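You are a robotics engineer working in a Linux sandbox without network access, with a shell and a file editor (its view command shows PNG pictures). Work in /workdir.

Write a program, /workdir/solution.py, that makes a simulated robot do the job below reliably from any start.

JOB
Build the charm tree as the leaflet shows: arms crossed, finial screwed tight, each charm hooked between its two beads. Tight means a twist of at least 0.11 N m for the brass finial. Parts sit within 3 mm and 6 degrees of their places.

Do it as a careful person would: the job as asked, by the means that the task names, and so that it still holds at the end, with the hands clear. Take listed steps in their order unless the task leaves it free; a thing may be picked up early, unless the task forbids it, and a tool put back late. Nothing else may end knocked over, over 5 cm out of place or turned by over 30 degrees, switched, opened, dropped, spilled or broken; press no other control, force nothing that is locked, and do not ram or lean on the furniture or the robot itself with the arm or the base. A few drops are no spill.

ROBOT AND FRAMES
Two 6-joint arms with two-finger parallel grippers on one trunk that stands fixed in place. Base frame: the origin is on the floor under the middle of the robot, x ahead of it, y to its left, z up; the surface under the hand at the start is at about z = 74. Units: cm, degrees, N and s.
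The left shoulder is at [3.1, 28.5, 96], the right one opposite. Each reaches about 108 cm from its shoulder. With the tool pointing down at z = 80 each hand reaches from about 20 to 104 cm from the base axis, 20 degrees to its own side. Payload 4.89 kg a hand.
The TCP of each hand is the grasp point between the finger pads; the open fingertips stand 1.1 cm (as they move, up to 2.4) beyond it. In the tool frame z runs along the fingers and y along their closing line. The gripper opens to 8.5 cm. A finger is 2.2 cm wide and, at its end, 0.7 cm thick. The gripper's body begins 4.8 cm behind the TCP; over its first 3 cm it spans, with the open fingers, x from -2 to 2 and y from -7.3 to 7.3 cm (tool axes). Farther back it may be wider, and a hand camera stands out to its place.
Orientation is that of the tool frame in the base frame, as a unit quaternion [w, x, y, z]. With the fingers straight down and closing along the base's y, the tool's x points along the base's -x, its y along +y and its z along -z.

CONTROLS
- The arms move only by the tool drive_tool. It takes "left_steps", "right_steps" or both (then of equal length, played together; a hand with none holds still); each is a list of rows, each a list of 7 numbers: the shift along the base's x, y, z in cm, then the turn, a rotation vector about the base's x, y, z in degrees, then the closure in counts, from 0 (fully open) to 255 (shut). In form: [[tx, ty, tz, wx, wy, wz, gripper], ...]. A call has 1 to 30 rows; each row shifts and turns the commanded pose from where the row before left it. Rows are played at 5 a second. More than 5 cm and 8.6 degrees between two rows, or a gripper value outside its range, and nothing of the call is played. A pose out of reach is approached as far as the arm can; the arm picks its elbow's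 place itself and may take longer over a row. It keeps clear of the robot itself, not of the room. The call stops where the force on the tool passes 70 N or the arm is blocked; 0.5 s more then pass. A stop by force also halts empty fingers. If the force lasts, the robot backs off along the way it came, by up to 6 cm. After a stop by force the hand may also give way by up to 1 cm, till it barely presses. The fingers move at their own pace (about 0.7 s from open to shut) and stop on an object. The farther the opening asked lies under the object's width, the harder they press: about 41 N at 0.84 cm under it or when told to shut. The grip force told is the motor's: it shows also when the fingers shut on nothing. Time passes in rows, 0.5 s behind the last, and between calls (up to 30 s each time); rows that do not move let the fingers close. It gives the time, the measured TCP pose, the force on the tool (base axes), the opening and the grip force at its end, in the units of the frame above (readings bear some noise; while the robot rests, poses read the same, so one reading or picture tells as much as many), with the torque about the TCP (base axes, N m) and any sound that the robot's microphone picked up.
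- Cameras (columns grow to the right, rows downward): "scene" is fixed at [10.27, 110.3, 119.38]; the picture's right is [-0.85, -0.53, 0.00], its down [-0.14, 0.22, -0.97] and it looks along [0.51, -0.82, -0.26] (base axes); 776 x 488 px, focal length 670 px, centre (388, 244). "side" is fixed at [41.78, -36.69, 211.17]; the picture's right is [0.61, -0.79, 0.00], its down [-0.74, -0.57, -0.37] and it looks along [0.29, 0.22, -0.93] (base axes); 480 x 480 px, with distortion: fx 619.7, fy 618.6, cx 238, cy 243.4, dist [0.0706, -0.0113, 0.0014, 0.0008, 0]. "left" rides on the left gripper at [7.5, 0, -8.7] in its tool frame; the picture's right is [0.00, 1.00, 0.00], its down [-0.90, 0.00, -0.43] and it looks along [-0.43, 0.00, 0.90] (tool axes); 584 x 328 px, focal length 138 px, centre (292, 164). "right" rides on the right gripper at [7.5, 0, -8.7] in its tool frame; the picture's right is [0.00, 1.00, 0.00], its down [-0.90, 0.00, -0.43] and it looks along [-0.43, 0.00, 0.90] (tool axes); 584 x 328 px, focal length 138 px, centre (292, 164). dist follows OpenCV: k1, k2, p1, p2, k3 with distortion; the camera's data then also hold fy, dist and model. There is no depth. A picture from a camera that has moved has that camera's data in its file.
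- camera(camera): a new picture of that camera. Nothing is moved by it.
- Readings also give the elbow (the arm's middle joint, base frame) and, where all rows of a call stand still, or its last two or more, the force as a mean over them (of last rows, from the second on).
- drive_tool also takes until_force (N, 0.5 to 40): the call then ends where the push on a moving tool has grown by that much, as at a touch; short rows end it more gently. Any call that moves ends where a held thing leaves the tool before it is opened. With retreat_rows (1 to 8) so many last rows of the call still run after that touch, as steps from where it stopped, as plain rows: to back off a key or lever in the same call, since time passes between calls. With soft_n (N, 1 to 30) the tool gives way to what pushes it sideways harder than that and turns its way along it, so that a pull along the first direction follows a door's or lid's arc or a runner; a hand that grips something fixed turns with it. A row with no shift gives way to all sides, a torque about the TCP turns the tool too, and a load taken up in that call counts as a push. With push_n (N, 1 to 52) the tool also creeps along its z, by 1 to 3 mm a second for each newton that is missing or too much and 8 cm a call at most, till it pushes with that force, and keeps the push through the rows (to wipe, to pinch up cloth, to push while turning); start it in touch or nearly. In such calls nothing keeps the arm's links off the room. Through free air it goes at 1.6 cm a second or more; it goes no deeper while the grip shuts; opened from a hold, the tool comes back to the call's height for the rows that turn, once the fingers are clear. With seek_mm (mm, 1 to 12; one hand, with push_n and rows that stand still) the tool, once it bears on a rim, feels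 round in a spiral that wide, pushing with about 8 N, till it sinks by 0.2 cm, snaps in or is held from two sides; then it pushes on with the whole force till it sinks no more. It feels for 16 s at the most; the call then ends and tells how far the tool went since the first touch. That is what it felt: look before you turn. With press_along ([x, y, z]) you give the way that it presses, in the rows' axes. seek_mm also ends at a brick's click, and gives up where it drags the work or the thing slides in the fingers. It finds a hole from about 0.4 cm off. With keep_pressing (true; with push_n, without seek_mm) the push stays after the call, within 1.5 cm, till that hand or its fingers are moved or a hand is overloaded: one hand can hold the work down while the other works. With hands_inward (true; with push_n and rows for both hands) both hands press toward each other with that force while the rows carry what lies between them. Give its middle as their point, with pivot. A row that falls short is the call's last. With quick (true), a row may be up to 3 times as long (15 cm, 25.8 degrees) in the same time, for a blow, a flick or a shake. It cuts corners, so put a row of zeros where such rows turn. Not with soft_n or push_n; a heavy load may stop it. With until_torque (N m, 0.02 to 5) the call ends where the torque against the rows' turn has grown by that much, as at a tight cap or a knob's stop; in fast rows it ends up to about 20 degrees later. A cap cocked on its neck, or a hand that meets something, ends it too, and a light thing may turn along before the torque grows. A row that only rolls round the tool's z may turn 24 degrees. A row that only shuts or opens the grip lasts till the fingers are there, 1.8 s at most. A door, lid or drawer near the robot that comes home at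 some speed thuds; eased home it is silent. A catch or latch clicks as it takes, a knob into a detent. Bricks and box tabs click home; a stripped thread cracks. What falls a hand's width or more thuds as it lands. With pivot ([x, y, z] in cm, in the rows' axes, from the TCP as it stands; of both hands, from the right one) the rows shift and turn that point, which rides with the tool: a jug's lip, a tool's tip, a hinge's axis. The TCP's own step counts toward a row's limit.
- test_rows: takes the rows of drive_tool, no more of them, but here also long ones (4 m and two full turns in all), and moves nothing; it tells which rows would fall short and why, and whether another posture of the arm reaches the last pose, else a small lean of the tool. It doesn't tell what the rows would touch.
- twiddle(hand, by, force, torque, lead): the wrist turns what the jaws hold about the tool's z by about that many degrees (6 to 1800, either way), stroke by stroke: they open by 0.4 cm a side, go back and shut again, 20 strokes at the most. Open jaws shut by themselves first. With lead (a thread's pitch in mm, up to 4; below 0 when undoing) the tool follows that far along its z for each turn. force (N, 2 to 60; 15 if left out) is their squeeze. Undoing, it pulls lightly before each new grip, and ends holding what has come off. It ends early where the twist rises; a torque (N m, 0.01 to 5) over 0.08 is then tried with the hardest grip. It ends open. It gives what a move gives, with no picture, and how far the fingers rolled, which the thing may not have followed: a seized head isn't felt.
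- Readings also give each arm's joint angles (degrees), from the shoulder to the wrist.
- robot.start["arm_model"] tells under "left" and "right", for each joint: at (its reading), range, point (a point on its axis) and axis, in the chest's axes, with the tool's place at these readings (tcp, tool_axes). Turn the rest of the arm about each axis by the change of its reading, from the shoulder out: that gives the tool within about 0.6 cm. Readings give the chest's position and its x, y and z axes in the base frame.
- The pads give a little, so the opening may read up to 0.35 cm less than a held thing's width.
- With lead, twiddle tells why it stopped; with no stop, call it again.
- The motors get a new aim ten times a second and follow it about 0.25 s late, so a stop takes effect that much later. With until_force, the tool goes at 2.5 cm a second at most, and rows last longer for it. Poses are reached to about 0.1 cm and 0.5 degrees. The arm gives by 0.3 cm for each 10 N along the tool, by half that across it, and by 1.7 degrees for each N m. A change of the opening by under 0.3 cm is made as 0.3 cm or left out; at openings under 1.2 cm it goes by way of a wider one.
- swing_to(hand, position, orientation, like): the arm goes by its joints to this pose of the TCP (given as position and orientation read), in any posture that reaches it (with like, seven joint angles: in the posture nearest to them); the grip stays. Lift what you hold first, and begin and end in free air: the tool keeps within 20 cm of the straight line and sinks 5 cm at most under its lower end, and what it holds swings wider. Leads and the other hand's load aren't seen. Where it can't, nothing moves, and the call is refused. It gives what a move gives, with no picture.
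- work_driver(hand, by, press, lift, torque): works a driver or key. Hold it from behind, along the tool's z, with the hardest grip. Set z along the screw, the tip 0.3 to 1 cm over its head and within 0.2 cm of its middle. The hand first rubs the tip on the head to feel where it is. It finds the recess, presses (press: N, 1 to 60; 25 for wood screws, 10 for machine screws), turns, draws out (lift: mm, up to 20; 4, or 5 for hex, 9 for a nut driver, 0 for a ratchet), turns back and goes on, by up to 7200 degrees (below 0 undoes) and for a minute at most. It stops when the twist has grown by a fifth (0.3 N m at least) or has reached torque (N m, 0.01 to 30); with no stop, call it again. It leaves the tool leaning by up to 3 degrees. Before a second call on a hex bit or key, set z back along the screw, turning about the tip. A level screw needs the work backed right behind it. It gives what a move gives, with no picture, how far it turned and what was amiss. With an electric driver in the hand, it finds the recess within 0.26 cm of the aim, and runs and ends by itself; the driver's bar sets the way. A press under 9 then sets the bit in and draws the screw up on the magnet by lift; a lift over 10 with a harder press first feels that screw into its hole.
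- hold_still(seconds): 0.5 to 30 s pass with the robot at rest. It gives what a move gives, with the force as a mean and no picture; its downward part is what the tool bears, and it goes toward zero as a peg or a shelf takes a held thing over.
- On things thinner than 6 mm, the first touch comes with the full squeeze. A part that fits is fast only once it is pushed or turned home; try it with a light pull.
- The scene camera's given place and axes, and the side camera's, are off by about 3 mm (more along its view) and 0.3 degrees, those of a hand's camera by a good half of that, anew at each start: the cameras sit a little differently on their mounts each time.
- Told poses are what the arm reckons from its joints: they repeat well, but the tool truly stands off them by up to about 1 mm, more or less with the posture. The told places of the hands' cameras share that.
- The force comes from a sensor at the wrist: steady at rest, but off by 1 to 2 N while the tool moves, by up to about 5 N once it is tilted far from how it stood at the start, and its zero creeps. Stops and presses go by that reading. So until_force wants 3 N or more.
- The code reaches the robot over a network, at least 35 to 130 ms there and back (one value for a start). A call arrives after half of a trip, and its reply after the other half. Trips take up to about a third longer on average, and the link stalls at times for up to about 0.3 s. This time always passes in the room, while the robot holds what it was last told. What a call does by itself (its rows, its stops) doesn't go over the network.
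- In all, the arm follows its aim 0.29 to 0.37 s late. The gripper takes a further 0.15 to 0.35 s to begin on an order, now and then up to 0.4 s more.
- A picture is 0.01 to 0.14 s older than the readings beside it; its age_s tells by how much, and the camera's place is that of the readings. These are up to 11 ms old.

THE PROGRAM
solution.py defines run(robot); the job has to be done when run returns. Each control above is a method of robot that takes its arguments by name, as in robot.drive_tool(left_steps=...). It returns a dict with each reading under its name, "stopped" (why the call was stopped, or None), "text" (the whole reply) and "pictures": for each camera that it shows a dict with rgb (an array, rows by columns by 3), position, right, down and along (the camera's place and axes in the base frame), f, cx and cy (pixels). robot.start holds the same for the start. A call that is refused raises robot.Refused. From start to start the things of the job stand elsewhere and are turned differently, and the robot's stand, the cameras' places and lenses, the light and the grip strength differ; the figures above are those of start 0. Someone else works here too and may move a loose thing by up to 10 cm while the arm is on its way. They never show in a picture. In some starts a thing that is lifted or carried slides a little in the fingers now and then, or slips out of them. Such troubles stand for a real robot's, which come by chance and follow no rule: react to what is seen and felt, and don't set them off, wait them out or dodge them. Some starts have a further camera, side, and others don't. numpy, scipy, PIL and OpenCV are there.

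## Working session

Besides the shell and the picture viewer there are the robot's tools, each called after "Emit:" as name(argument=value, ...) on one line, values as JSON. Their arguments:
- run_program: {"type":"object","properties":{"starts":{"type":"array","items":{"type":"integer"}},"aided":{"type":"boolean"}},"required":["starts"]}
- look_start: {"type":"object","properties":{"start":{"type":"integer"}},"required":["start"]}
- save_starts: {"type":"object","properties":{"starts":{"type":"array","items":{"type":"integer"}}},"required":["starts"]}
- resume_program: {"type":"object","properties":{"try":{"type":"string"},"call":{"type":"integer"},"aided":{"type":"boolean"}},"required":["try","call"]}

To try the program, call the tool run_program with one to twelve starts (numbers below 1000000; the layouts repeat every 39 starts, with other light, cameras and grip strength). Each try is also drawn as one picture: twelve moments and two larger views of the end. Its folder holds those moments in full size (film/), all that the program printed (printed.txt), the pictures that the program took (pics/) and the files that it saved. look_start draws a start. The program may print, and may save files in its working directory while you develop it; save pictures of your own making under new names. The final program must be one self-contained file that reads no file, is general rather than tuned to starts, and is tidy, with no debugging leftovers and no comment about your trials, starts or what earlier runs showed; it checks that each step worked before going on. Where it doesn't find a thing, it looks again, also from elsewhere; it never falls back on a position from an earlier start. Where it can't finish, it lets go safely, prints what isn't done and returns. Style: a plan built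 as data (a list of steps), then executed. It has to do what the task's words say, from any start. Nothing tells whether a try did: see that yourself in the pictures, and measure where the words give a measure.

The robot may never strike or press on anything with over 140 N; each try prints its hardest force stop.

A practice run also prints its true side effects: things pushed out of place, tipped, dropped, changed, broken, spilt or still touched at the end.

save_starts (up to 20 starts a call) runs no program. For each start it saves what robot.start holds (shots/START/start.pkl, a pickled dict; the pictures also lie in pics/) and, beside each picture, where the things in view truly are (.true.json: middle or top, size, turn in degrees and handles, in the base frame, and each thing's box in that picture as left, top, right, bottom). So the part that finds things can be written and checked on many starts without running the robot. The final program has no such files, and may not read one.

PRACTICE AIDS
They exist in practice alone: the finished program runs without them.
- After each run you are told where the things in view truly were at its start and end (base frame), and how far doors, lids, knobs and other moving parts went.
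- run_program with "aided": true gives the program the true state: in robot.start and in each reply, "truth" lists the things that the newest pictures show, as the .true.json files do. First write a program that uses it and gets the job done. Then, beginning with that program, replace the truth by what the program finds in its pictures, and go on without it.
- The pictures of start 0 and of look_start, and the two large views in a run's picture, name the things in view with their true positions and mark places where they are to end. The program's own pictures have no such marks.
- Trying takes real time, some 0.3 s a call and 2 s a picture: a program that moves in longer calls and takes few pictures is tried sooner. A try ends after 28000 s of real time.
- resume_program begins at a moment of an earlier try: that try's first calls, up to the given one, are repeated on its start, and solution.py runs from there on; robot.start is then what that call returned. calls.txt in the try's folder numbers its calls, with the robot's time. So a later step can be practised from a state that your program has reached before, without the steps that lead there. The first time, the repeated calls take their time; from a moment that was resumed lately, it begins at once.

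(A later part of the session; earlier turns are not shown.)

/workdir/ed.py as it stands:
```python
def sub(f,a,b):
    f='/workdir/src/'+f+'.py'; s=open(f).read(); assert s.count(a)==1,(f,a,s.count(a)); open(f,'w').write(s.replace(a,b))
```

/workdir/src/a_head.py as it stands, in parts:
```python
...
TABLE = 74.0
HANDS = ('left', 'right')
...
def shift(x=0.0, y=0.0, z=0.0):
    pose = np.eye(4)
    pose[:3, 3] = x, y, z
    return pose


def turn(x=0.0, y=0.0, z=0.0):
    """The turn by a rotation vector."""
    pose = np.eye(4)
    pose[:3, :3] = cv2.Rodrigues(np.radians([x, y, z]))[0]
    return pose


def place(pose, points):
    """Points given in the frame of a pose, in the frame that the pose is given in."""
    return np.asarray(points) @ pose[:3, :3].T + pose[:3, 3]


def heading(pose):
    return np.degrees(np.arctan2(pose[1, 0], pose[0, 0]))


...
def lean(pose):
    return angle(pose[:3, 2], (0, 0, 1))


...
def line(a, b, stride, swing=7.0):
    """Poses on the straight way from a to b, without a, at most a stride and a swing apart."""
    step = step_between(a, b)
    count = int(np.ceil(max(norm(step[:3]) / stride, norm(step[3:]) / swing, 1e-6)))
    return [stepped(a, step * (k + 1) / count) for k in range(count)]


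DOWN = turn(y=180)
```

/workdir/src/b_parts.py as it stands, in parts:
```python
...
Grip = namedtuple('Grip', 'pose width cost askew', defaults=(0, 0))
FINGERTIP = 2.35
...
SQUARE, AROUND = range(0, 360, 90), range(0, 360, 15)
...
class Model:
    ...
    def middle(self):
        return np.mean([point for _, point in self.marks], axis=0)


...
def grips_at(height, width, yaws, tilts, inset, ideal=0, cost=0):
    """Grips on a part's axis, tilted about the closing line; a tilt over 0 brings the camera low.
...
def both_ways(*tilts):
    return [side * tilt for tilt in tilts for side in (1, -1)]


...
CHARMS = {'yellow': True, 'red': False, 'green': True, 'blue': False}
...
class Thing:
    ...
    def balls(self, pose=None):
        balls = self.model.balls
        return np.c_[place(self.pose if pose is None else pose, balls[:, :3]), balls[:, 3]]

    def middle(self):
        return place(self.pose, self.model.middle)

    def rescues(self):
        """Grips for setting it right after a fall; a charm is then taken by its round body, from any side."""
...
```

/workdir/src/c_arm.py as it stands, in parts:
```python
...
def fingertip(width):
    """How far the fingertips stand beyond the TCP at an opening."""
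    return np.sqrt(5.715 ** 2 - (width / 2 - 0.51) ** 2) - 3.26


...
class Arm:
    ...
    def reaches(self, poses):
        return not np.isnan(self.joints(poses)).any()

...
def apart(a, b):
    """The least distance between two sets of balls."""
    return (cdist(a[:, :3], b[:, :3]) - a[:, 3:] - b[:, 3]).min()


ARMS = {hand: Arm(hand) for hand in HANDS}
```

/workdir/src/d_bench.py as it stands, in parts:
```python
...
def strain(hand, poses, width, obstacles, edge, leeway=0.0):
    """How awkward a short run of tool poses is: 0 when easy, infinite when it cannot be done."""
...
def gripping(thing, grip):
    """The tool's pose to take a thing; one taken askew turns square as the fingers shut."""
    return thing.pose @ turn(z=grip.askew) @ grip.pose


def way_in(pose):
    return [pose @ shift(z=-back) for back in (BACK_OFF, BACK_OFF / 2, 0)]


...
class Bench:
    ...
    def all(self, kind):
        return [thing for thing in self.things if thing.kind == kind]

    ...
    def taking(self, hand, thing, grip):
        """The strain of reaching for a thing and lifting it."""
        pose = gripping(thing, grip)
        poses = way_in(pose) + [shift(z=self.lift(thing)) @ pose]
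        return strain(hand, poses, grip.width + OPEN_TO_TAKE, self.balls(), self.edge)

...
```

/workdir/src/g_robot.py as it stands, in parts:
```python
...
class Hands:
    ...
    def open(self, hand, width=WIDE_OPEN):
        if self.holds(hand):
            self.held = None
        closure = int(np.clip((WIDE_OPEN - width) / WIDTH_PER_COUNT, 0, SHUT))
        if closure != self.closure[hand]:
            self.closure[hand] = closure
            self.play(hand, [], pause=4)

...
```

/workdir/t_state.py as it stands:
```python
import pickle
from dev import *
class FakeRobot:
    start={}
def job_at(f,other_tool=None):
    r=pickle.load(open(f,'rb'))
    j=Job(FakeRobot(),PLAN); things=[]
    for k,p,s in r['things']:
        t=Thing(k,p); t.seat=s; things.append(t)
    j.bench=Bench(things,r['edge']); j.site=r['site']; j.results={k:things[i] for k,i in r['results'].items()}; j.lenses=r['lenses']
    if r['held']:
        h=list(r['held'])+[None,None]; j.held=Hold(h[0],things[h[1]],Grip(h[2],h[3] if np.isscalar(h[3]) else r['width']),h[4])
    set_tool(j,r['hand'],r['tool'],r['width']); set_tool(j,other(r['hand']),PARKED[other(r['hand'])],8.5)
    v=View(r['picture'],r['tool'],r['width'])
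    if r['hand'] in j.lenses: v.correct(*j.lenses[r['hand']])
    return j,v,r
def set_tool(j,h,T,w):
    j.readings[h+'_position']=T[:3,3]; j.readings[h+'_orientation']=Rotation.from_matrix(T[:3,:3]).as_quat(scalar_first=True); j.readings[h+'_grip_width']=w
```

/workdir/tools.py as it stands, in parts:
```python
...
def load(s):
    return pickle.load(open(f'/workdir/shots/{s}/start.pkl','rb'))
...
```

```bash
cd /workdir && cat > t_wedge2.py <<'E'
from t_state import *
import time,sys,lib
np.set_printoptions(precision=1,suppress=True,linewidth=200)
cases=pickle.load(open(f'v/wedge{sys.argv[1]}.pkl','rb'))
def count(b,thing,G,extra=2.0,leeway=0,lift=True):
    n=0; B=b.balls()
    for g in G:
        pose=gripping(thing,g)
        for h in HANDS:
            if ARMS[h].reaches(pose):
                poses=way_in(pose)+[shift(z=lift)@pose]
                n+=strain(h,poses,g.width+extra,B,b.edge,leeway)<np.inf
                if n>=5: return n
    return n
def level_grips(thing,z,width,tilts,inset,rolls=(0,),closing=0.55):
    p=place(thing.pose,(0,0,z)); level=inv(thing.pose)@shift(*p)@turn(z=heading(thing.pose@turn(y=90)))
    pivot=shift(z=FINGERTIP-inset); out=[]
    for grip in grips_at(0,width,AROUND,[0]+both_ways(*tilts),inset):
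        for roll in rolls:
            pose=level@grip.pose@pivot@turn(x=roll)@inv(pivot)
            if abs(pose[2,1])<closing: out.append(Grip(pose,width))
    return out
tot=Counter()
for f,pose in cases:
    j,v,r=job_at(f); thing=j.held.thing; j.held=None; thing.pose=pose; b=j.bench; t0=time.time()
    belly=-5.9 if CHARMS[thing.kind.split()[0]] else -5.5; girth=4.0 if belly==-5.9 else 3.8
    res=dict(
      narrow=count(b,thing,thing.rescues(),1.2,0,0.6),
      anyway=count(b,thing,level_grips(thing,belly,girth,(15,30,45,60),0.5,(0,12,-12),0.8),1.2,0,0.6),
      tassel=count(b,thing,level_grips(thing,-9.0,1.1,(15,30,45,60),0.4,(0,),0.55),1.6,0,0.6),
      hook=count(b,thing,level_grips(thing,-0.4,1.9,(15,30,45,60),0.4,(0,),0.55),1.4,0,0.6))
    # sweep with shut fingers
    c=place(pose,(0,0,belly)); others=b.balls([thing]); n=0; B=b.balls(); best=0
    for way in range(0,360,20):
        d=turn(z=way)[:3,0]
        free=next((s for s in np.arange(0.5,8.1,0.5) if apart(thing.balls()+(*(s*d),0),others)<min(0,apart(thing.balls(),others))-0.2),8.5)-0.5
        if free<3: continue
        for yaw,tilt in product(range(0,360,30),(0,20,-20,40,-40,55,-55)):
            tip=shift(c[0],c[1],TABLE+0.4+1.1*np.sin(np.radians(abs(tilt))))@turn(z=yaw)@turn(y=-tilt)@DOWN@shift(z=-fingertip(0))
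            start=shift(*(-3.3*d))@tip
            for h in HANDS:
                if ARMS[h].reaches(start) and strain(h,way_in(start),0,B,b.edge)<np.inf and strain(h,[shift(*(s*d))@start for s in (1.5,3,4.5,min(free,5)+0.5)],0,others,b.edge)<np.inf: n+=1
            if n>=5: break
        if n>=5: break
    res['sweep']=n
    for k,x in res.items(): tot[k]+=x>0
    tot['grips']+=any(res[k] for k in('narrow','anyway','tassel','hook')); tot['all']+=any(res.values()); tot['n']+=1
    print(f[5:],c,res,'%.0fs'%(time.time()-t0),flush=True)
print(tot)
E
export OMP_NUM_THREADS=1 OPENBLAS_NUM_THREADS=1; (timeout 280 python3 t_wedge2.py 0 > v/w0.txt &  timeout 280 python3 t_wedge2.py 1 > v/w1.txt; wait); cat v/w0.txt v/w1.txt
```

```text
021_start218/v070.pkl [81.4 -4.7 75.9] {'narrow': 0, 'anyway': np.int64(2), 'tassel': 0, 'hook': np.int64(1), 'sweep': 0} 3s
021_start218/v094.pkl [82.9 -3.9 75.9] {'narrow': 0, 'anyway': 0, 'tassel': 0, 'hook': 0, 'sweep': 0} 3s
021_start218/v100.pkl [85.5  6.8 75.9] {'narrow': np.int64(1), 'anyway': np.int64(5), 'tassel': 0, 'hook': 0, 'sweep': 5} 3s
021_start196/v077.pkl [ 94.9 -22.   75.9] {'narrow': 0, 'anyway': 0, 'tassel': np.int64(2), 'hook': np.int64(5), 'sweep': 0} 2s
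021_start196/v083.pkl [83.6 -7.8 75.9] {'narrow': 0, 'anyway': np.int64(1), 'tassel': 0, 'hook': 0, 'sweep': 5} 4s
021_start196/v089.pkl [ 79.  -19.   75.9] {'narrow': 0, 'anyway': np.int64(1), 'tassel': 0, 'hook': 0, 'sweep': 0} 4s
021_start196/v089.pkl [ 74.9 -18.5  75.9] {'narrow': np.int64(1), 'anyway': np.int64(5), 'tassel': 0, 'hook': np.int64(5), 'sweep': 0} 2s
021_start196/v095.pkl [72.4  1.5 75.9] {'narrow': 0, 'anyway': np.int64(5), 'tassel': 0, 'hook': np.int64(2), 'sweep': 0} 4s
021_start220/v056.pkl [79.  -8.  75.9] {'narrow': 0, 'anyway': 0, 'tassel': 0, 'hook': 0, 'sweep': 0} 5s
021_start220/v068.pkl [77.9 -9.4 75.9] {'narrow': 0, 'anyway': np.int64(1), 'tassel': 0, 'hook': np.int64(5), 'sweep': 0} 4s
021_start220/v068.pkl [87.1 -8.5 75.9] {'narrow': np.int64(1), 'anyway': np.int64(5), 'tassel': 0, 'hook': np.int64(5), 'sweep': 0} 4s
021_start217/v056.pkl [78.9 -7.5 75.9] {'narrow': 0, 'anyway': 0, 'tassel': 0, 'hook': 0, 'sweep': 0} 5s
021_start217/v068.pkl [ 77.6 -10.4  75.9] {'narrow': np.int64(1), 'anyway': np.int64(2), 'tassel': np.int64(1), 'hook': np.int64(1), 'sweep': 0} 5s
021_start217/v074.pkl [67.7  9.6 75.9] {'narrow': np.int64(4), 'anyway': np.int64(5), 'tassel': np.int64(4), 'hook': 0, 'sweep': 5} 3s
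021_start221/v056.pkl [ 78.6 -16.9  75.9] {'narrow': np.int64(1), 'anyway': np.int64(4), 'tassel': 0, 'hook': np.int64(5), 'sweep': 0} 3s
021_start221/v092.pkl [ 66.2 -19.   75.9] {'narrow': 0, 'anyway': 0, 'tassel': np.int64(5), 'hook': 0, 'sweep': 1} 4s
019_start141/v069.pkl [77.9 -8.1 75.9] {'narrow': 0, 'anyway': 0, 'tassel': 0, 'hook': np.int64(2), 'sweep': 0} 4s
019_start141/v081.pkl [82.3 -8.2 75.9] {'narrow': 0, 'anyway': 0, 'tassel': np.int64(1), 'hook': np.int64(3), 'sweep': 1} 6s
019_start141/v093.pkl [ 86.  -10.8  75.9] {'narrow': 0, 'anyway': np.int64(1), 'tassel': 0, 'hook': np.int64(5), 'sweep': 0} 3s
021_start213/v056.pkl [72.6  5.5 75.9] {'narrow': 0, 'anyway': np.int64(1), 'tassel': np.int64(3), 'hook': np.int64(3), 'sweep': 0} 5s
021_start213/v068.pkl [73.7  6.2 75.9] {'narrow': np.int64(1), 'anyway': np.int64(2), 'tassel': np.int64(1), 'hook': np.int64(1), 'sweep': 0} 5s
021_start213/v074.pkl [75.4  8.2 75.9] {'narrow': 0, 'anyway': np.int64(1), 'tassel': np.int64(1), 'hook': 0, 'sweep': 0} 5s
021_start212/v056.pkl [ 77.3 -11.4  75.9] {'narrow': np.int64(3), 'anyway': np.int64(4), 'tassel': np.int64(1), 'hook': 0, 'sweep': 0} 6s
021_start212/v068.pkl [ 76.7 -13.8  75.9] {'narrow': 0, 'anyway': np.int64(1), 'tassel': 0, 'hook': 0, 'sweep': 0} 6s
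021_start212/v074.pkl [77.   2.1 75.9] {'narrow': 0, 'anyway': np.int64(5), 'tassel': np.int64(1), 'hook': np.int64(5), 'sweep': 0} 3s
021_start212/v074.pkl [ 74.6 -10.   75.9] {'narrow': 0, 'anyway': np.int64(4), 'tassel': np.int64(1), 'hook': np.int64(4), 'sweep': 0} 4s
Counter({'n': 26, 'grips': 23, 'all': 23, 'anyway': np.int64(19), 'hook': np.int64(15), 'tassel': np.int64(11), 'narrow': np.int64(8), 'sweep': 5})
021_start204/v068.pkl [80.7 -0.3 75.9] {'narrow': 0, 'anyway': np.int64(3), 'tassel': 0, 'hook': np.int64(5), 'sweep': 0} 3s
021_start204/v068.pkl [87.6  0.9 75.9] {'narrow': 0, 'anyway': 0, 'tassel': np.int64(1), 'hook': 0, 'sweep': 0} 3s
021_start204/v074.pkl [86.3  1.8 75.9] {'narrow': 0, 'anyway': 0, 'tassel': 0, 'hook': np.int64(5), 'sweep': 0} 4s
021_start204/v074.pkl [96.9 23.1 75.9] {'narrow': 0, 'anyway': np.int64(4), 'tassel': np.int64(2), 'hook': np.int64(5), 'sweep': 0} 2s
021_start204/v080.pkl [80.4  2.4 75.9] {'narrow': 0, 'anyway': np.int64(5), 'tassel': 0, 'hook': 0, 'sweep': 0} 3s
021_start204/v080.pkl [87.1  3.3 75.9] {'narrow': 0, 'anyway': 0, 'tassel': np.int64(1), 'hook': 0, 'sweep': 0} 4s
021_start204/v092.pkl [76.5 -0.  75.9] {'narrow': np.int64(4), 'anyway': np.int64(5), 'tassel': 0, 'hook': np.int64(5), 'sweep': 0} 4s
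021_start213/v074.pkl [78.3  7.1 75.9] {'narrow': np.int64(2), 'anyway': np.int64(4), 'tassel': 0, 'hook': np.int64(5), 'sweep': 3} 5s
021_start213/v099.pkl [70.3 -0.1 75.9] {'narrow': 0, 'anyway': 0, 'tassel': 0, 'hook': np.int64(2), 'sweep': 0} 5s
021_start213/v105.pkl [90.7 18.1 75.9] {'narrow': 0, 'anyway': np.int64(4), 'tassel': np.int64(5), 'hook': np.int64(5), 'sweep': 5} 2s
021_start213/v111.pkl [69.3  3.8 75.9] {'narrow': 0, 'anyway': np.int64(1), 'tassel': np.int64(5), 'hook': 0, 'sweep': 4} 6s
021_start213/v111.pkl [79.2  0.5 75.9] {'narrow': 0, 'anyway': np.int64(5), 'tassel': np.int64(5), 'hook': 0, 'sweep': 1} 5s
021_start218/v070.pkl [81.8 -2.7 75.9] {'narrow': 0, 'anyway': 0, 'tassel': 0, 'hook': np.int64(1), 'sweep': 0} 4s
021_start218/v082.pkl [78.3 -1.4 75.9] {'narrow': 0, 'anyway': 0, 'tassel': np.int64(1), 'hook': 0, 'sweep': 0} 2s
021_start218/v088.pkl [82.9  1.2 75.9] {'narrow': 0, 'anyway': 0, 'tassel': 0, 'hook': 0, 'sweep': 3} 3s
021_start218/v094.pkl [72.8 -3.7 75.9] {'narrow': 0, 'anyway': np.int64(2), 'tassel': 0, 'hook': np.int64(5), 'sweep': 0} 3s
021_start218/v094.pkl [ 64.7 -12.9  75.9] {'narrow': 0, 'anyway': np.int64(5), 'tassel': 0, 'hook': np.int64(5), 'sweep': 5} 2s
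021_start212/v050.pkl [73.4 -8.4 75.9] {'narrow': 0, 'anyway': 0, 'tassel': 0, 'hook': np.int64(2), 'sweep': 0} 4s
021_start212/v050.pkl [ 66.7 -11.9  75.9] {'narrow': 0, 'anyway': np.int64(1), 'tassel': np.int64(5), 'hook': 0, 'sweep': 0} 5s
021_start212/v092.pkl [ 68.5 -12.6  75.9] {'narrow': 0, 'anyway': 0, 'tassel': 0, 'hook': np.int64(5), 'sweep': 0} 4s
019_start190/v068.pkl [65.5 -5.3 75.9] {'narrow': np.int64(5), 'anyway': np.int64(5), 'tassel': np.int64(1), 'hook': np.int64(5), 'sweep': 5} 4s
019_start170/v058.pkl [77.9 -3.3 75.9] {'narrow': 0, 'anyway': np.int64(1), 'tassel': 0, 'hook': 0, 'sweep': 0} 4s
019_start170/v058.pkl [72.3 -3.3 75.9] {'narrow': 0, 'anyway': 0, 'tassel': 0, 'hook': 0, 'sweep': 0} 4s
019_start170/v064.pkl [80.7 14.8 75.9] {'narrow': np.int64(1), 'anyway': np.int64(4), 'tassel': np.int64(5), 'hook': 0, 'sweep': 5} 4s
019_start170/v070.pkl [71.2 -3.5 75.9] {'narrow': 0, 'anyway': 0, 'tassel': 0, 'hook': 0, 'sweep': 0} 4s
019_start170/v070.pkl [76.3 -1.9 75.9] {'narrow': 0, 'anyway': np.int64(1), 'tassel': 0, 'hook': np.int64(1), 'sweep': 0} 4s
019_start170/v076.pkl [73.1 -2.7 75.9] {'narrow': 0, 'anyway': 0, 'tassel': 0, 'hook': np.int64(1), 'sweep': 0} 3s
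019_start170/v076.pkl [73.  -3.2 75.9] {'narrow': 0, 'anyway': 0, 'tassel': 0, 'hook': np.int64(2), 'sweep': 0} 3s
019_start170/v082.pkl [65.1  2.5 75.9] {'narrow': 0, 'anyway': np.int64(2), 'tassel': 0, 'hook': np.int64(5), 'sweep': 0} 4s
019_start170/v088.pkl [70.5 -3.5 75.9] {'narrow': 0, 'anyway': 0, 'tassel': 0, 'hook': 0, 'sweep': 0} 4s
019_start189/v100.pkl [77.4  7.7 75.9] {'narrow': 0, 'anyway': np.int64(2), 'tassel': np.int64(5), 'hook': 0, 'sweep': 5} 4s
021_start215/v064.pkl [ 84.9 -19.8  75.9] {'narrow': 0, 'anyway': 0, 'tassel': np.int64(4), 'hook': 0, 'sweep': 0} 3s
021_start215/v094.pkl [ 83.6 -20.   75.9] {'narrow': 0, 'anyway': 0, 'tassel': 0, 'hook': 0, 'sweep': 0} 3s
019_start168/v050.pkl [69.4 -4.5 75.9] {'narrow': 0, 'anyway': 0, 'tassel': np.int64(3), 'hook': 0, 'sweep': 0} 3s
019_start168/v056.pkl [62.7 -3.8 75.9] {'narrow': np.int64(2), 'anyway': np.int64(5), 'tassel': 0, 'hook': 0, 'sweep': 0} 4s
019_start168/v086.pkl [73.4 -4.3 75.9] {'narrow': np.int64(3), 'anyway': np.int64(5), 'tassel': np.int64(4), 'hook': 0, 'sweep': 2} 2s
Counter({'n': 36, 'all': 32, 'grips': 31, 'anyway': np.int64(19), 'hook': np.int64(17), 'tassel': np.int64(14), 'sweep': 10, 'narrow': np.int64(6)})
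```

```bash
cd /workdir && cat > /tmp/edit.py <<'E'
from ed import sub
sub('d_bench','''    def resting_places(self, thing, site):
''','''    def pinches(self, thing):
        """The easiest ways, as (hand, pose, opening), to get just the fingertips round any end of a fallen part."""
        found, balls, obstacles = [], thing.balls(), self.balls()
        for (x, y, z, radius), yaw, tilt in product(balls[::len(balls) // 8 + 1], AROUND, range(-60, 61, 15)):
            lowest = TABLE + 0.15 + 0.5 * np.cos(np.radians(tilt)) + 1.1 * np.sin(np.radians(abs(tilt)))
            pose, width = shift(x, y, max(z, lowest)) @ grips_at(0, 0, [yaw], [tilt], 0.5)[0].pose, 2 * radius + 1.3
            found += [(strain(hand, way_in(pose), width, obstacles, self.edge) - radius, hand, pose, width)
                      for hand in HANDS]
        return [pinch for cost, *pinch in sorted(found, key=lambda option: option[0])[:50] if cost < np.inf]

    def way_out(self, thing):
        """A pinch and a shift by which a fallen part can be dragged to more open ground, or None."""
        own, others = thing.balls(), self.balls([thing])

        def openness(drag):
            x, y, _ = place(drag, thing.middle())
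            return min((norm(others[:, :2] - (x, y), axis=1) - others[:, 3]).min(), 1.5 * (x - self.edge - 2), 9)

        drags, needed = [], min(apart(own, others), 0) - 0.3
        for yaw in AROUND:
            course = []
            for far in range(1, 17):
                course.append(shift(*turn(z=yaw)[:2, 0] * far, 0.2))
                if apart(thing.balls(course[-1] @ thing.pose), others) < needed:
                    break
                if far % 2 == 0 and openness(course[-1]) > openness(np.eye(4)) + 0.5:
                    drags.append((far / 8 - openness(course[-1]), course[:]))
        for (_, course), (hand, pose, width) in product(sorted(drags, key=lambda drag: drag[0]), self.pinches(thing)):
            poses = [drag @ pose for drag in course] + way_in(course[-1] @ pose)[1::-1]
            if strain(hand, poses, width, others, self.edge) < np.inf:
                return hand, pose, width, course[-1]
        return None

    def resting_places(self, thing, site):
''')
E
python3 /tmp/edit.py 2>&1 || PYTHONPATH=. python3 /tmp/edit.py
cat > t_wedge3.py <<'E'
from t_state import *
import time,sys,lib
np.set_printoptions(precision=1,suppress=True,linewidth=200)
cases=pickle.load(open(f'v/wedge{sys.argv[1]}.pkl','rb'))
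def takeable(b,thing,G):
    return any(b.taking(h,thing,g)<np.inf for g in G for h in HANDS if ARMS[h].reaches(gripping(thing,g)))
tot=Counter()
for k,(f,pose) in enumerate(cases):
    j,v,r=job_at(f); thing=j.held.thing; j.held=None; thing.pose=pose; b=j.bench; t0=time.time(); log=''; res='loops'
    m=thing.middle()
    for n in range(3):
        w=b.way_out(thing)
        if w is None: res='no pinch' if not b.pinches(thing) else 'no drag'; break
        log+=' %s w%.1f tilt %.0f by %s'%(w[0],w[2],180-lean(w[1]),w[3][:2,3]); thing.pose=shift(z=-.2)@w[3]@thing.pose
        if takeable(b,thing,thing.rescues()): res='ok'; break
    tot[res]+=1; print(k,f[5:],m,res,log,'%.0fs'%(time.time()-t0),flush=True)
print(tot)
E
export OMP_NUM_THREADS=1 OPENBLAS_NUM_THREADS=1; (timeout 280 python3 t_wedge3.py 0 > v/w0.txt &  timeout 280 python3 t_wedge3.py 1 > v/w1.txt; wait); cat v/w0.txt v/w1.txt
```

```text
0 021_start218/v070.pkl [81.7 -4.5 75.9] no drag  4s
1 021_start218/v094.pkl [82.5 -4.  75.9] no pinch  5s
2 021_start218/v100.pkl [85.5  6.8 75.9] ok  left w5.1 tilt 45 by [4. 0.] 2s
3 021_start196/v077.pkl [ 94.9 -22.   75.9] ok  right w3.2 tilt 15 by [5.7 5.7] 2s
4 021_start196/v083.pkl [83.3 -7.9 75.9] no pinch  5s
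5 021_start196/v089.pkl [ 79.3 -19.1  75.9] no pinch  5s
6 021_start196/v089.pkl [ 74.6 -18.7  75.9] ok  right w3.2 tilt 15 by [-5.8 -1.6] 3s
7 021_start196/v095.pkl [72.4  1.5 75.9] ok  left w5.1 tilt 30 by [2.1 7.7] 3s
8 021_start220/v056.pkl [78.7 -8.  75.8] no drag  left w3.2 tilt 45 by [-2.  0.] left w3.2 tilt 45 by [-1.4 -1.4] 14s
9 021_start220/v068.pkl [78.  -9.4 75.9] no drag  left w3.2 tilt 45 by [-2.  0.] 10s
10 021_start220/v068.pkl [87.1 -8.5 75.9] ok  right w3.2 tilt 30 by [4.  6.9] 2s
11 021_start217/v056.pkl [79.3 -7.4 75.9] no pinch  5s
12 021_start217/v068.pkl [ 77.6 -10.4  75.9] no drag  6s
13 021_start217/v074.pkl [68.   9.5 75.9] ok  left w5.3 tilt 45 by [4.  6.9] 3s
14 021_start221/v056.pkl [ 78.3 -16.9  75.9] no drag  6s
15 021_start221/v092.pkl [ 66.1 -19.   75.9] ok  left w2.5 tilt 30 by [5.8 1.6] 4s
16 019_start141/v069.pkl [77.6 -7.9 75.9] no pinch  7s
17 019_start141/v081.pkl [82.2 -8.2 75.9] no drag  right w3.2 tilt 0 by [1.  3.9] 7s
18 019_start141/v093.pkl [ 86.3 -10.8  75.9] ok  right w3.2 tilt 15 by [5.7 5.7] 2s
19 021_start213/v056.pkl [72.3  5.3 75.8] ok  left w2.5 tilt 60 by [13.5  3.6] 3s
20 021_start213/v068.pkl [73.7  6.1 75.9] ok  left w3.2 tilt 60 by [11.6  3.1] 3s
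21 021_start213/v074.pkl [75.5  8.6 75.8] ok  right w2.5 tilt 30 by [ 8.7 -5. ] 4s
22 021_start212/v056.pkl [ 77.  -11.5  75.8] ok  right w2.5 tilt 15 by [ 1.7 -1. ] 3s
23 021_start212/v068.pkl [ 76.7 -13.8  75.9] no pinch  5s
24 021_start212/v074.pkl [76.9  2.4 75.9] ok  left w3.2 tilt 45 by [8. 0.] 3s
25 021_start212/v074.pkl [ 74.9 -10.1  75.8] ok  right w5.3 tilt 30 by [8. 0.] 3s
Counter({'ok': 14, 'no drag': 6, 'no pinch': 6})
0 021_start204/v068.pkl [80.8 -0.3 75.9] ok  right w3.2 tilt 45 by [-8.7  5. ] 2s
1 021_start204/v068.pkl [87.5  0.9 75.9] no drag  right w2.5 tilt 30 by [ 1.4 -1.4] 6s
2 021_start204/v074.pkl [85.9  1.7 75.9] no drag  right w3.2 tilt 30 by [ 5.8 -1.6] right w3.2 tilt 30 by [10.  0.] 8s
3 021_start204/v074.pkl [96.6 22.9 75.9] ok  left w2.5 tilt 15 by [-2.8 -2.8] 2s
4 021_start204/v080.pkl [80.2  2.7 75.8] ok  right w5.3 tilt 15 by [-7.7  2.1] 3s
5 021_start204/v080.pkl [87.4  3.4 75.8] no drag  left w2.5 tilt 60 by [ 1.7 -1. ] 7s
6 021_start204/v092.pkl [76.6 -0.1 75.9] ok  left w3.2 tilt 0 by [-4.2  4.2] 3s
7 021_start213/v074.pkl [78.4  6.8 75.9] ok  right w3.2 tilt 30 by [6.9 4. ] 2s
8 021_start213/v099.pkl [70.6 -0.1 75.9] no drag  right w3.2 tilt 15 by [0. 2.] 14s
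9 021_start213/v105.pkl [90.7 18.2 75.9] ok  left w3.2 tilt 15 by [-5.7 -5.7] 1s
10 021_start213/v111.pkl [69.3  3.8 75.9] no drag  right w2.5 tilt 45 by [ 1.4 -1.4] 11s
11 021_start213/v111.pkl [79.1  0.5 75.9] ok  right w5.1 tilt 15 by [5.2 3. ] 3s
12 021_start218/v070.pkl [82.  -2.4 75.9] ok  left w3.2 tilt 60 by [8.7 5. ] 3s
13 021_start218/v082.pkl [78.4 -1.4 75.9] ok  left w2.5 tilt 60 by [8.5 8.5] 4s
14 021_start218/v088.pkl [83.1  1.5 75.8] ok  left w3.2 tilt 60 by [8. 0.] 3s
15 021_start218/v094.pkl [72.5 -3.5 75.9] no drag  6s
16 021_start218/v094.pkl [ 64.6 -12.6  75.9] ok  left w3.2 tilt 30 by [ -0. -12.] 4s
17 021_start212/v050.pkl [73.2 -8.7 75.9] no drag  right w3.2 tilt 0 by [-1.9 -0.5] 12s
18 021_start212/v050.pkl [ 67.  -11.8  75.8] ok  left w2.5 tilt 45 by [1.9 0.5] 2s
19 021_start212/v092.pkl [ 68.5 -12.6  75.9] no drag  right w3.2 tilt 45 by [1.4 1.4] 13s
20 019_start190/v068.pkl [65.2 -5.5 75.8] ok  right w3.2 tilt 15 by [0. 2.] 3s
21 019_start170/v058.pkl [77.6 -3.1 75.9] no pinch  5s
22 019_start170/v058.pkl [72.  -3.2 75.8] no drag  right w3.2 tilt 45 by [-3.9  1. ] 10s
23 019_start170/v064.pkl [80.7 14.9 75.9] ok  left w2.5 tilt 45 by [-5.   8.7] 3s
24 019_start170/v070.pkl [71.2 -3.5 75.9] no drag  right w3.2 tilt 60 by [-1.7  1. ] 9s
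25 019_start170/v070.pkl [76.2 -1.9 75.9] no drag  6s
26 019_start170/v076.pkl [73.4 -2.6 75.8] no pinch  7s
27 019_start170/v076.pkl [73.4 -3.1 75.8] ok  right w3.2 tilt 15 by [1.9 0.5] right w5.3 tilt 15 by [12.  0.] 6s
28 019_start170/v082.pkl [65.1  2.1 75.9] no drag  6s
29 019_start170/v088.pkl [70.5 -3.5 75.9] no drag  left w3.2 tilt 60 by [-1.4  1.4] 14s
30 019_start189/v100.pkl [77.3  7.7 75.9] ok  left w2.5 tilt 45 by [4.  6.9] 3s
31 021_start215/v064.pkl [ 85.2 -19.9  75.8] ok  right w2.5 tilt 0 by [5.7 5.7] 1s
32 021_start215/v094.pkl [ 83.7 -20.   75.9] no pinch  3s
33 019_start168/v050.pkl [69.7 -4.4 75.8] no drag  left w3.2 tilt 30 by [ 1.9 -0.5] 11s
34 019_start168/v056.pkl [62.8 -4.1 75.8] no drag  6s
35 019_start168/v086.pkl [73.4 -4.3 75.9] ok  right w5.1 tilt 30 by [12.1  7. ] 3s
Counter({'ok': 18, 'no drag': 15, 'no pinch': 3})
```

```bash
cd /workdir && grep -n "TRY\|SETBACK\|seen \|gauge\|study\|MOVED\|took\|stop:" runs/032_start*/log.txt | grep -A9 "TRY .* 1.1" | cut -c10-210 | grep -v "^--" | head -70
```

```text
start0/log.txt:39: 130.4 c064 == TRY red charm 1.1 lean 105
start0/log.txt:46: 146.0 c072   seen (0.04 -0.16 0.25 -0.06 -1.25 -0.74) match 0.66 red charm err (-0.08 0.00 -0.11) yaw 0.7 lean 104.7/104
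start0/log.txt:48: 148.2 c074   seen (0.00 0.00 0.00 0.00 0.00 0.00) match 0.77 red charm err (0.04 0.04 -0.12) yaw -0.4 lean 105.0/104
start0/log.txt:49: 148.2 c074   gauge (0.00 0.00 0.00) turn -0.0 before red charm err (0.04 0.04 -0.12) yaw -0.4 lean 105.0/104 after red charm err (0.04 0.04 -0.12) yaw -0.4 lean 105.0/104
start0/log.txt:50: 148.2 c074   took red charm right 1.12 F (1.0 1.9 0.7)
start0/log.txt:53: 150.5 c076   seen (0.00 0.00 0.00 0.00 0.00 0.00) match 0.78 red charm err (0.04 0.14 -0.11) yaw -0.2 lean 104.9/104
start0/log.txt:54: 150.5 c076   gauge (0.00 0.00 0.00) turn -0.0 before red charm err (0.04 0.14 -0.11) yaw -0.2 lean 104.9/104 after red charm err (0.04 0.14 -0.11) yaw -0.2 lean 104.9/104
start0/log.txt:56: 159.8 c081 SETBACK in locate the red charm is not where it should be
start0/log.txt:57: 159.8 c081 SETBACK in set_down the red charm is not where it should be
start0/log.txt:58: 159.8 c081 !! SETBACK the red charm is not where it should be

start0/log.txt:132: 354.0 c181 == TRY yellow charm 1.1 lean 105
start0/log.txt:139: 370.1 c189   seen (0.03 -0.04 0.03 -0.00 0.11 -0.19) match 0.26 yellow charm err (-0.07 0.06 -0.03) yaw -69.9 lean 105.3/104
start0/log.txt:141: 372.3 c191   seen (0.00 0.00 0.00 0.00 0.00 0.00) match 0.29 yellow charm err (0.06 -0.00 -0.10) yaw -70.6 lean 105.6/104
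start0/log.txt:142: 372.3 c191   gauge (0.00 0.00 0.00) turn -0.0 before yellow charm err (0.06 -0.00 -0.10) yaw -70.6 lean 105.6/104 after yellow charm err (0.06 -0.00 -0.10) yaw -70.6 lean 105.6/104
start0/log.txt:143: 372.3 c191   took yellow charm right 1.12 F (1.2 2.3 0.6)
start0/log.txt:146: 374.6 c193   seen (0.00 0.00 0.00 0.00 0.00 0.00) match 0.27 yellow charm err (0.05 -0.06 -0.09) yaw -70.8 lean 105.2/104
start0/log.txt:147: 374.6 c193   gauge (-0.00 0.00 0.00) turn -0.0 before yellow charm err (0.05 -0.06 -0.09) yaw -70.8 lean 105.2/104 after yellow charm err (0.05 -0.06 -0.09) yaw -70.8 lean 105.2/104
start0/log.txt:149: 383.9 c198 SETBACK in locate the yellow charm is not where it should be
start0/log.txt:150: 383.9 c198 SETBACK in set_down the yellow charm is not where it should be
start0/log.txt:151: 383.9 c198 !! SETBACK the yellow charm is not where it should be

start0/log.txt:220: 601.8 c305 == TRY blue charm 1.1 lean 105
start0/log.txt:227: 619.4 c313   seen (0.02 -0.04 0.05 0.03 0.15 0.00) match 0.20 blue charm err (0.04 0.08 -0.11) yaw -87.7 lean 104.6/104
start0/log.txt:229: 621.6 c315   seen (0.00 0.00 0.00 0.00 0.00 0.00) match 0.24 blue charm err (0.11 0.08 0.01) yaw -88.5 lean 104.5/104
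start0/log.txt:230: 621.6 c315   gauge (0.00 0.00 0.00) turn -0.0 before blue charm err (0.11 0.08 0.01) yaw -88.5 lean 104.5/104 after blue charm err (0.11 0.08 0.01) yaw -88.5 lean 104.5/104
start0/log.txt:231: 621.6 c315   took blue charm right 1.12 F (1.2 2.1 0.6)
start0/log.txt:234: 623.9 c317   seen (0.00 0.00 0.00 0.00 0.00 0.00) match 0.25 blue charm err (0.10 0.07 -0.04) yaw -87.2 lean 104.6/104
start0/log.txt:235: 623.9 c317   gauge (0.00 0.00 0.00) turn -0.0 before blue charm err (0.10 0.07 -0.04) yaw -87.2 lean 104.6/104 after blue charm err (0.10 0.07 -0.04) yaw -87.2 lean 104.6/104
start0/log.txt:237: 633.4 c322 SETBACK in locate the blue charm is not where it should be
start0/log.txt:238: 633.4 c322 SETBACK in set_down the blue charm is not where it should be
start0/log.txt:239: 633.4 c322 !! SETBACK the blue charm is not where it should be

start0/log.txt:306: 815.0 c410 == TRY green charm 1.1 lean 105
start0/log.txt:313: 832.7 c418   seen (0.02 -0.07 0.19 -0.10 -1.16 -0.47) match 0.50 green charm err (0.01 0.07 -0.07) yaw 5.7 lean 105.4/104
start0/log.txt:315: 834.9 c420   seen (0.00 0.00 0.00 0.00 0.00 0.00) match 0.59 green charm err (0.02 0.06 -0.08) yaw 5.4 lean 105.5/104
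start0/log.txt:316: 834.9 c420   gauge (0.00 0.00 0.00) turn -0.0 before green charm err (0.02 0.06 -0.08) yaw 5.4 lean 105.5/104 after green charm err (0.02 0.06 -0.08) yaw 5.4 lean 105.5/104
start0/log.txt:317: 834.9 c420   took green charm right 1.12 F (1.2 1.4 1.5)
start0/log.txt:320: 838.6 c422   seen (0.00 0.00 0.00 0.00 0.00 0.00) match 0.58 green charm err (-0.02 0.11 -0.06) yaw 5.1 lean 105.3/104
start0/log.txt:321: 838.6 c422   gauge (0.00 0.00 0.00) turn -0.0 before green charm err (-0.02 0.11 -0.06) yaw 5.1 lean 105.3/104 after green charm err (-0.02 0.11 -0.06) yaw 5.1 lean 105.3/104
start0/log.txt:323: 848.1 c427 SETBACK in locate the green charm is not where it should be
start0/log.txt:324: 848.1 c427 SETBACK in set_down the green charm is not where it should be
start0/log.txt:325: 848.1 c427 !! SETBACK the green charm is not where it should be

start12/log.txt:39: 131.5 c064 == TRY red charm 1.1 lean 105
start12/log.txt:46: 146.8 c072   seen (-0.00 -0.08 0.08 -0.05 -0.82 -0.39) match 0.65 red charm err (0.04 0.05 -0.14) yaw 0.6 lean 104.8/104
start12/log.txt:48: 149.0 c074   seen (0.00 0.00 0.00 0.00 0.00 0.00) match 0.78 red charm err (0.04 0.09 -0.08) yaw -0.3 lean 104.7/104
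start12/log.txt:49: 149.0 c074   gauge (0.00 0.00 0.00) turn -0.0 before red charm err (0.04 0.09 -0.08) yaw -0.3 lean 104.7/104 after red charm err (0.04 0.09 -0.08) yaw -0.3 lean 104.7/104
start12/log.txt:50: 149.0 c074   took red charm right 1.11 F (-1.1 0.8 -0.5)
start12/log.txt:53: 151.3 c076   seen (0.00 0.00 0.00 0.00 0.00 0.00) match 0.79 red charm err (-0.10 0.10 -0.04) yaw -1.1 lean 105.0/104
start12/log.txt:54: 151.3 c076   gauge (0.00 0.00 0.00) turn -0.0 before red charm err (-0.10 0.10 -0.04) yaw -1.1 lean 105.0/104 after red charm err (-0.10 0.10 -0.04) yaw -1.1 lean 105.0/104
start12/log.txt:56: 160.8 c081 SETBACK in locate the red charm is not where it should be
start12/log.txt:57: 160.8 c081 SETBACK in set_down the red charm is not where it should be
start12/log.txt:58: 160.8 c081 !! SETBACK the red charm is not where it should be

start12/log.txt:132: 372.7 c183 == TRY yellow charm 1.1 lean 108
start12/log.txt:139: 388.5 c191   seen (-0.03 0.17 -0.48 0.20 2.38 0.91) match 0.32 yellow charm err (0.05 0.03 -0.31) yaw -164.0 lean 107.7/104
start12/log.txt:141: 390.8 c193   seen (0.00 0.00 0.00 0.00 0.00 0.00) match 0.38 yellow charm err (-0.01 -0.04 -0.28) yaw -164.0 lean 107.8/104
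start12/log.txt:142: 390.8 c193   gauge (0.00 0.00 0.00) turn 0.0 before yellow charm err (-0.01 -0.04 -0.28) yaw -164.0 lean 107.8/104 after yellow charm err (-0.01 -0.04 -0.28) yaw -164.0 lean 107.8/
start12/log.txt:143: 390.8 c193   took yellow charm right 1.11 F (-0.8 0.8 0.1)
start12/log.txt:146: 393.1 c195   seen (0.00 0.00 0.00 0.00 0.00 0.00) match 0.39 yellow charm err (-0.08 0.00 -0.24) yaw -164.4 lean 107.7/104
start12/log.txt:147: 393.1 c195   gauge (0.00 0.00 0.00) turn 0.0 before yellow charm err (-0.08 0.00 -0.24) yaw -164.4 lean 107.7/104 after yellow charm err (-0.08 0.00 -0.24) yaw -164.4 lean 107.7/10
start12/log.txt:149: 403.1 c200 SETBACK in locate the yellow charm is not where it should be
start12/log.txt:150: 403.1 c200 SETBACK in set_down the yellow charm is not where it should be
start12/log.txt:151: 403.1 c200 !! SETBACK the yellow charm is not where it should be

start12/log.txt:216: 609.8 c301 == TRY blue charm 1.1 lean 105
start12/log.txt:223: 625.2 c309   seen (-0.00 -0.07 -0.12 0.04 0.21 -0.30) match 0.59 blue charm err (-0.02 0.07 -0.17) yaw 0.8 lean 105.1/104
start12/log.txt:225: 627.5 c311   seen (0.00 0.00 0.00 0.00 0.00 0.00) match 0.61 blue charm err (0.00 0.14 -0.14) yaw 0.3 lean 105.1/104
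start12/log.txt:226: 627.5 c311   gauge (0.00 0.00 0.00) turn -0.0 before blue charm err (0.00 0.14 -0.14) yaw 0.3 lean 105.1/104 after blue charm err (0.00 0.14 -0.14) yaw 0.3 lean 105.1/104
```

```bash
cd /workdir && python3 - <<'E'
import re
p='src/d_bench.py'; s=open(p).read()
a=s.index('    def way_out(self, thing):'); b=s.index('    def resting_places')
s=s[:a]+'''    def way_out(self, thing):
        """A hand, its opening and a low course by which it can draw a fallen part to more open ground; or None."""
        others, pinches = self.balls([thing]), self.pinches(thing)
        needed = min(apart(thing.balls(), others), 0) - 0.3

        def openness(move):
            x, y, _ = place(move, thing.middle())
            return min((norm(others[:, :2] - (x, y), axis=1) - others[:, 3]).min(), 1.5 * (x - self.edge - 2), 9)

        courses = []
        for yaw, up, far in product(AROUND, (0.2, 1.9, 3.4), range(2, 19, 2)):
            end = shift(*turn(z=yaw)[:2, 0] * far)
            corners = [np.eye(4), shift(z=up), shift(z=up) @ end, shift(z=0.1) @ end]
            moves = [move for a, b in zip(corners, corners[1:]) for move in line(a, b, 1.5)]
            if (openness(end) > openness(corners[0]) + 0.5
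                    and all(apart(thing.balls(move @ thing.pose), others) > needed for move in moves)):
                courses.append((far / 8 + up / 2 - openness(end), corners, moves))
        for (_, corners, moves), (hand, pose, width) in product(sorted(courses, key=lambda course: course[0]), pinches):
            poses = [move @ pose for move in moves] + way_in(corners[-1] @ pose)[1::-1]
            if strain(hand, poses, width, others, self.edge) < np.inf:
                return hand, width, [corner @ pose for corner in corners]
        return None

'''+s[b:]
open(p,'w').write(s)
p='t_wedge3.py'; s=open(p).read()
s=s.replace("log+=' %s w%.1f tilt %.0f by %s'%(w[0],w[2],180-lean(w[1]),w[3][:2,3]); thing.pose=shift(z=-.2)@w[3]@thing.pose","log+=' %s w%.1f tilt %.0f by %s'%(w[0],w[1],180-lean(w[2][0]),w[2][2][:3,3]-w[2][0][:3,3]); thing.pose=shift(z=-.1)@w[2][-1]@inv(w[2][0])@thing.pose")
open(p,'w').write(s)
E
export OMP_NUM_THREADS=1 OPENBLAS_NUM_THREADS=1; (timeout 400 python3 t_wedge3.py 0 > v/w0.txt &  timeout 400 python3 t_wedge3.py 1 > v/w1.txt; wait); cat v/w0.txt v/w1.txt
```

```text
0 021_start218/v070.pkl [81.7 -4.5 75.9] no drag  5s
1 021_start218/v094.pkl [82.5 -4.  75.9] no pinch  4s
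2 021_start218/v100.pkl [85.5  6.8 75.9] ok  left w5.1 tilt 45 by [4.  0.  0.2] 3s
3 021_start196/v077.pkl [ 94.9 -22.   75.9] ok  right w3.2 tilt 15 by [5.7 5.7 0.2] 2s
4 021_start196/v083.pkl [83.3 -7.9 75.9] no pinch  5s
5 021_start196/v089.pkl [ 79.3 -19.1  75.9] no pinch  6s
6 021_start196/v089.pkl [ 74.6 -18.7  75.9] ok  right w3.2 tilt 15 by [-5.8 -1.6  0.2] 6s
7 021_start196/v095.pkl [72.4  1.5 75.9] ok  left w5.1 tilt 30 by [2.1 7.7 0.2] 4s
8 021_start220/v056.pkl [78.7 -8.  75.8] no drag  left w3.2 tilt 45 by [-2.   0.   0.2] left w3.2 tilt 45 by [-1.4 -1.4  0.2] 14s
9 021_start220/v068.pkl [78.  -9.4 75.9] no drag  left w3.2 tilt 45 by [-2.   0.   0.2] 13s
10 021_start220/v068.pkl [87.1 -8.5 75.9] ok  right w3.2 tilt 30 by [4.  6.9 0.2] 2s
11 021_start217/v056.pkl [79.3 -7.4 75.9] no pinch  5s
12 021_start217/v068.pkl [ 77.6 -10.4  75.9] no drag  7s
13 021_start217/v074.pkl [68.   9.5 75.9] ok  left w5.3 tilt 45 by [4.  6.9 0.2] 3s
14 021_start221/v056.pkl [ 78.3 -16.9  75.9] no drag  9s
15 021_start221/v092.pkl [ 66.1 -19.   75.9] ok  left w2.5 tilt 30 by [5.8 1.6 0.2] 4s
16 019_start141/v069.pkl [77.6 -7.9 75.9] no pinch  5s
17 019_start141/v081.pkl [82.2 -8.2 75.9] no drag  right w3.2 tilt 0 by [1.  3.9 0.2] 11s
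18 019_start141/v093.pkl [ 86.3 -10.8  75.9] ok  right w3.2 tilt 15 by [5.7 5.7 0.2] 2s
19 021_start213/v056.pkl [72.3  5.3 75.8] ok  left w2.5 tilt 60 by [13.5  3.6  0.2] 3s
20 021_start213/v068.pkl [73.7  6.1 75.9] ok  left w3.2 tilt 60 by [11.6  3.1  0.2] 3s
21 021_start213/v074.pkl [75.5  8.6 75.8] ok  right w2.5 tilt 30 by [ 8.7 -5.   0.2] 4s
22 021_start212/v056.pkl [ 77.  -11.5  75.8] ok  right w2.5 tilt 15 by [ 1.7 -1.   0.2] 4s
23 021_start212/v068.pkl [ 76.7 -13.8  75.9] no pinch  7s
24 021_start212/v074.pkl [76.9  2.4 75.9] ok  left w3.2 tilt 45 by [8.  0.  0.2] 4s
25 021_start212/v074.pkl [ 74.9 -10.1  75.8] ok  right w5.3 tilt 30 by [8.  0.  0.2] 3s
Counter({'ok': 14, 'no drag': 6, 'no pinch': 6})
0 021_start204/v068.pkl [80.8 -0.3 75.9] ok  right w3.2 tilt 45 by [-8.7  5.   0.2] 4s
1 021_start204/v068.pkl [87.5  0.9 75.9] no drag  right w2.5 tilt 30 by [ 1.4 -1.4  0.2] 6s
2 021_start204/v074.pkl [85.9  1.7 75.9] no drag  right w3.2 tilt 30 by [ 5.8 -1.6  0.2] right w3.2 tilt 30 by [10.   0.   0.2] 10s
3 021_start204/v074.pkl [96.6 22.9 75.9] ok  left w3.2 tilt 30 by [ 0.  -4.   0.2] 2s
4 021_start204/v080.pkl [80.2  2.7 75.8] ok  right w5.3 tilt 15 by [-7.7  2.1  0.2] 4s
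5 021_start204/v080.pkl [87.4  3.4 75.8] ok  left w2.5 tilt 60 by [-14.    0.    1.9] 4s
6 021_start204/v092.pkl [76.6 -0.1 75.9] ok  left w3.2 tilt 0 by [-4.2  4.2  0.2] 4s
7 021_start213/v074.pkl [78.4  6.8 75.9] ok  right w3.2 tilt 30 by [6.9 4.  0.2] 3s
8 021_start213/v099.pkl [70.6 -0.1 75.9] no drag  right w3.2 tilt 30 by [0.  2.  0.2] 15s
9 021_start213/v105.pkl [90.7 18.2 75.9] ok  left w3.2 tilt 15 by [-5.7 -5.7  0.2] 2s
10 021_start213/v111.pkl [69.3  3.8 75.9] no drag  right w2.5 tilt 45 by [ 1.4 -1.4  0.2] 11s
11 021_start213/v111.pkl [79.1  0.5 75.9] ok  right w5.1 tilt 15 by [5.2 3.  0.2] 3s
12 021_start218/v070.pkl [82.  -2.4 75.9] ok  left w3.2 tilt 60 by [8.7 5.  0.2] 3s
13 021_start218/v082.pkl [78.4 -1.4 75.9] ok  left w2.5 tilt 60 by [8.5 8.5 0.2] 3s
14 021_start218/v088.pkl [83.1  1.5 75.8] ok  left w3.2 tilt 60 by [8.  0.  0.2] 3s
15 021_start218/v094.pkl [72.5 -3.5 75.9] ok  left w3.2 tilt 45 by [-8.7 -5.   3.4] 4s
16 021_start218/v094.pkl [ 64.6 -12.6  75.9] ok  right w3.2 tilt 60 by [  4.1 -15.5   3.4] 4s
17 021_start212/v050.pkl [73.2 -8.7 75.9] no drag  right w3.2 tilt 0 by [-1.9 -0.5  0.2] 12s
18 021_start212/v050.pkl [ 67.  -11.8  75.8] ok  left w2.5 tilt 45 by [1.9 0.5 0.2] 5s
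19 021_start212/v092.pkl [ 68.5 -12.6  75.9] ok  right w3.2 tilt 45 by [1.4 1.4 0.2] right w5.1 tilt 30 by [14.   0.   0.2] 10s
20 019_start190/v068.pkl [65.2 -5.5 75.8] ok  right w3.2 tilt 15 by [0.  2.  0.2] 3s
21 019_start170/v058.pkl [77.6 -3.1 75.9] no pinch  7s
22 019_start170/v058.pkl [72.  -3.2 75.8] no drag  right w3.2 tilt 45 by [-3.9  1.   0.2] 14s
23 019_start170/v064.pkl [80.7 14.9 75.9] ok  left w2.5 tilt 45 by [-5.   8.7  0.2] 2s
24 019_start170/v070.pkl [71.2 -3.5 75.9] no drag  right w3.2 tilt 60 by [-1.7  1.   0.2] 13s
25 019_start170/v070.pkl [76.2 -1.9 75.9] no drag  6s
26 019_start170/v076.pkl [73.4 -2.6 75.8] no pinch  6s
27 019_start170/v076.pkl [73.4 -3.1 75.8] ok  right w3.2 tilt 15 by [1.9 0.5 0.2] right w5.3 tilt 15 by [12.   0.   0.2] 7s
28 019_start170/v082.pkl [65.1  2.1 75.9] no drag  7s
29 019_start170/v088.pkl [70.5 -3.5 75.9] no drag  left w3.2 tilt 60 by [-1.4  1.4  0.2] 11s
30 019_start189/v100.pkl [77.3  7.7 75.9] ok  left w2.5 tilt 45 by [4.  6.9 0.2] 3s
31 021_start215/v064.pkl [ 85.2 -19.9  75.8] ok  right w2.5 tilt 0 by [5.7 5.7 0.2] 3s
32 021_start215/v094.pkl [ 83.7 -20.   75.9] no pinch  5s
33 019_start168/v050.pkl [69.7 -4.4 75.8] no drag  left w3.2 tilt 30 by [ 1.9 -0.5  0.2] 11s
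34 019_start168/v056.pkl [62.8 -4.1 75.8] no drag  7s
35 019_start168/v086.pkl [73.4 -4.3 75.9] ok  right w5.1 tilt 30 by [12.1  7.   0.2] 4s
Counter({'ok': 21, 'no drag': 12, 'no pinch': 3})
```

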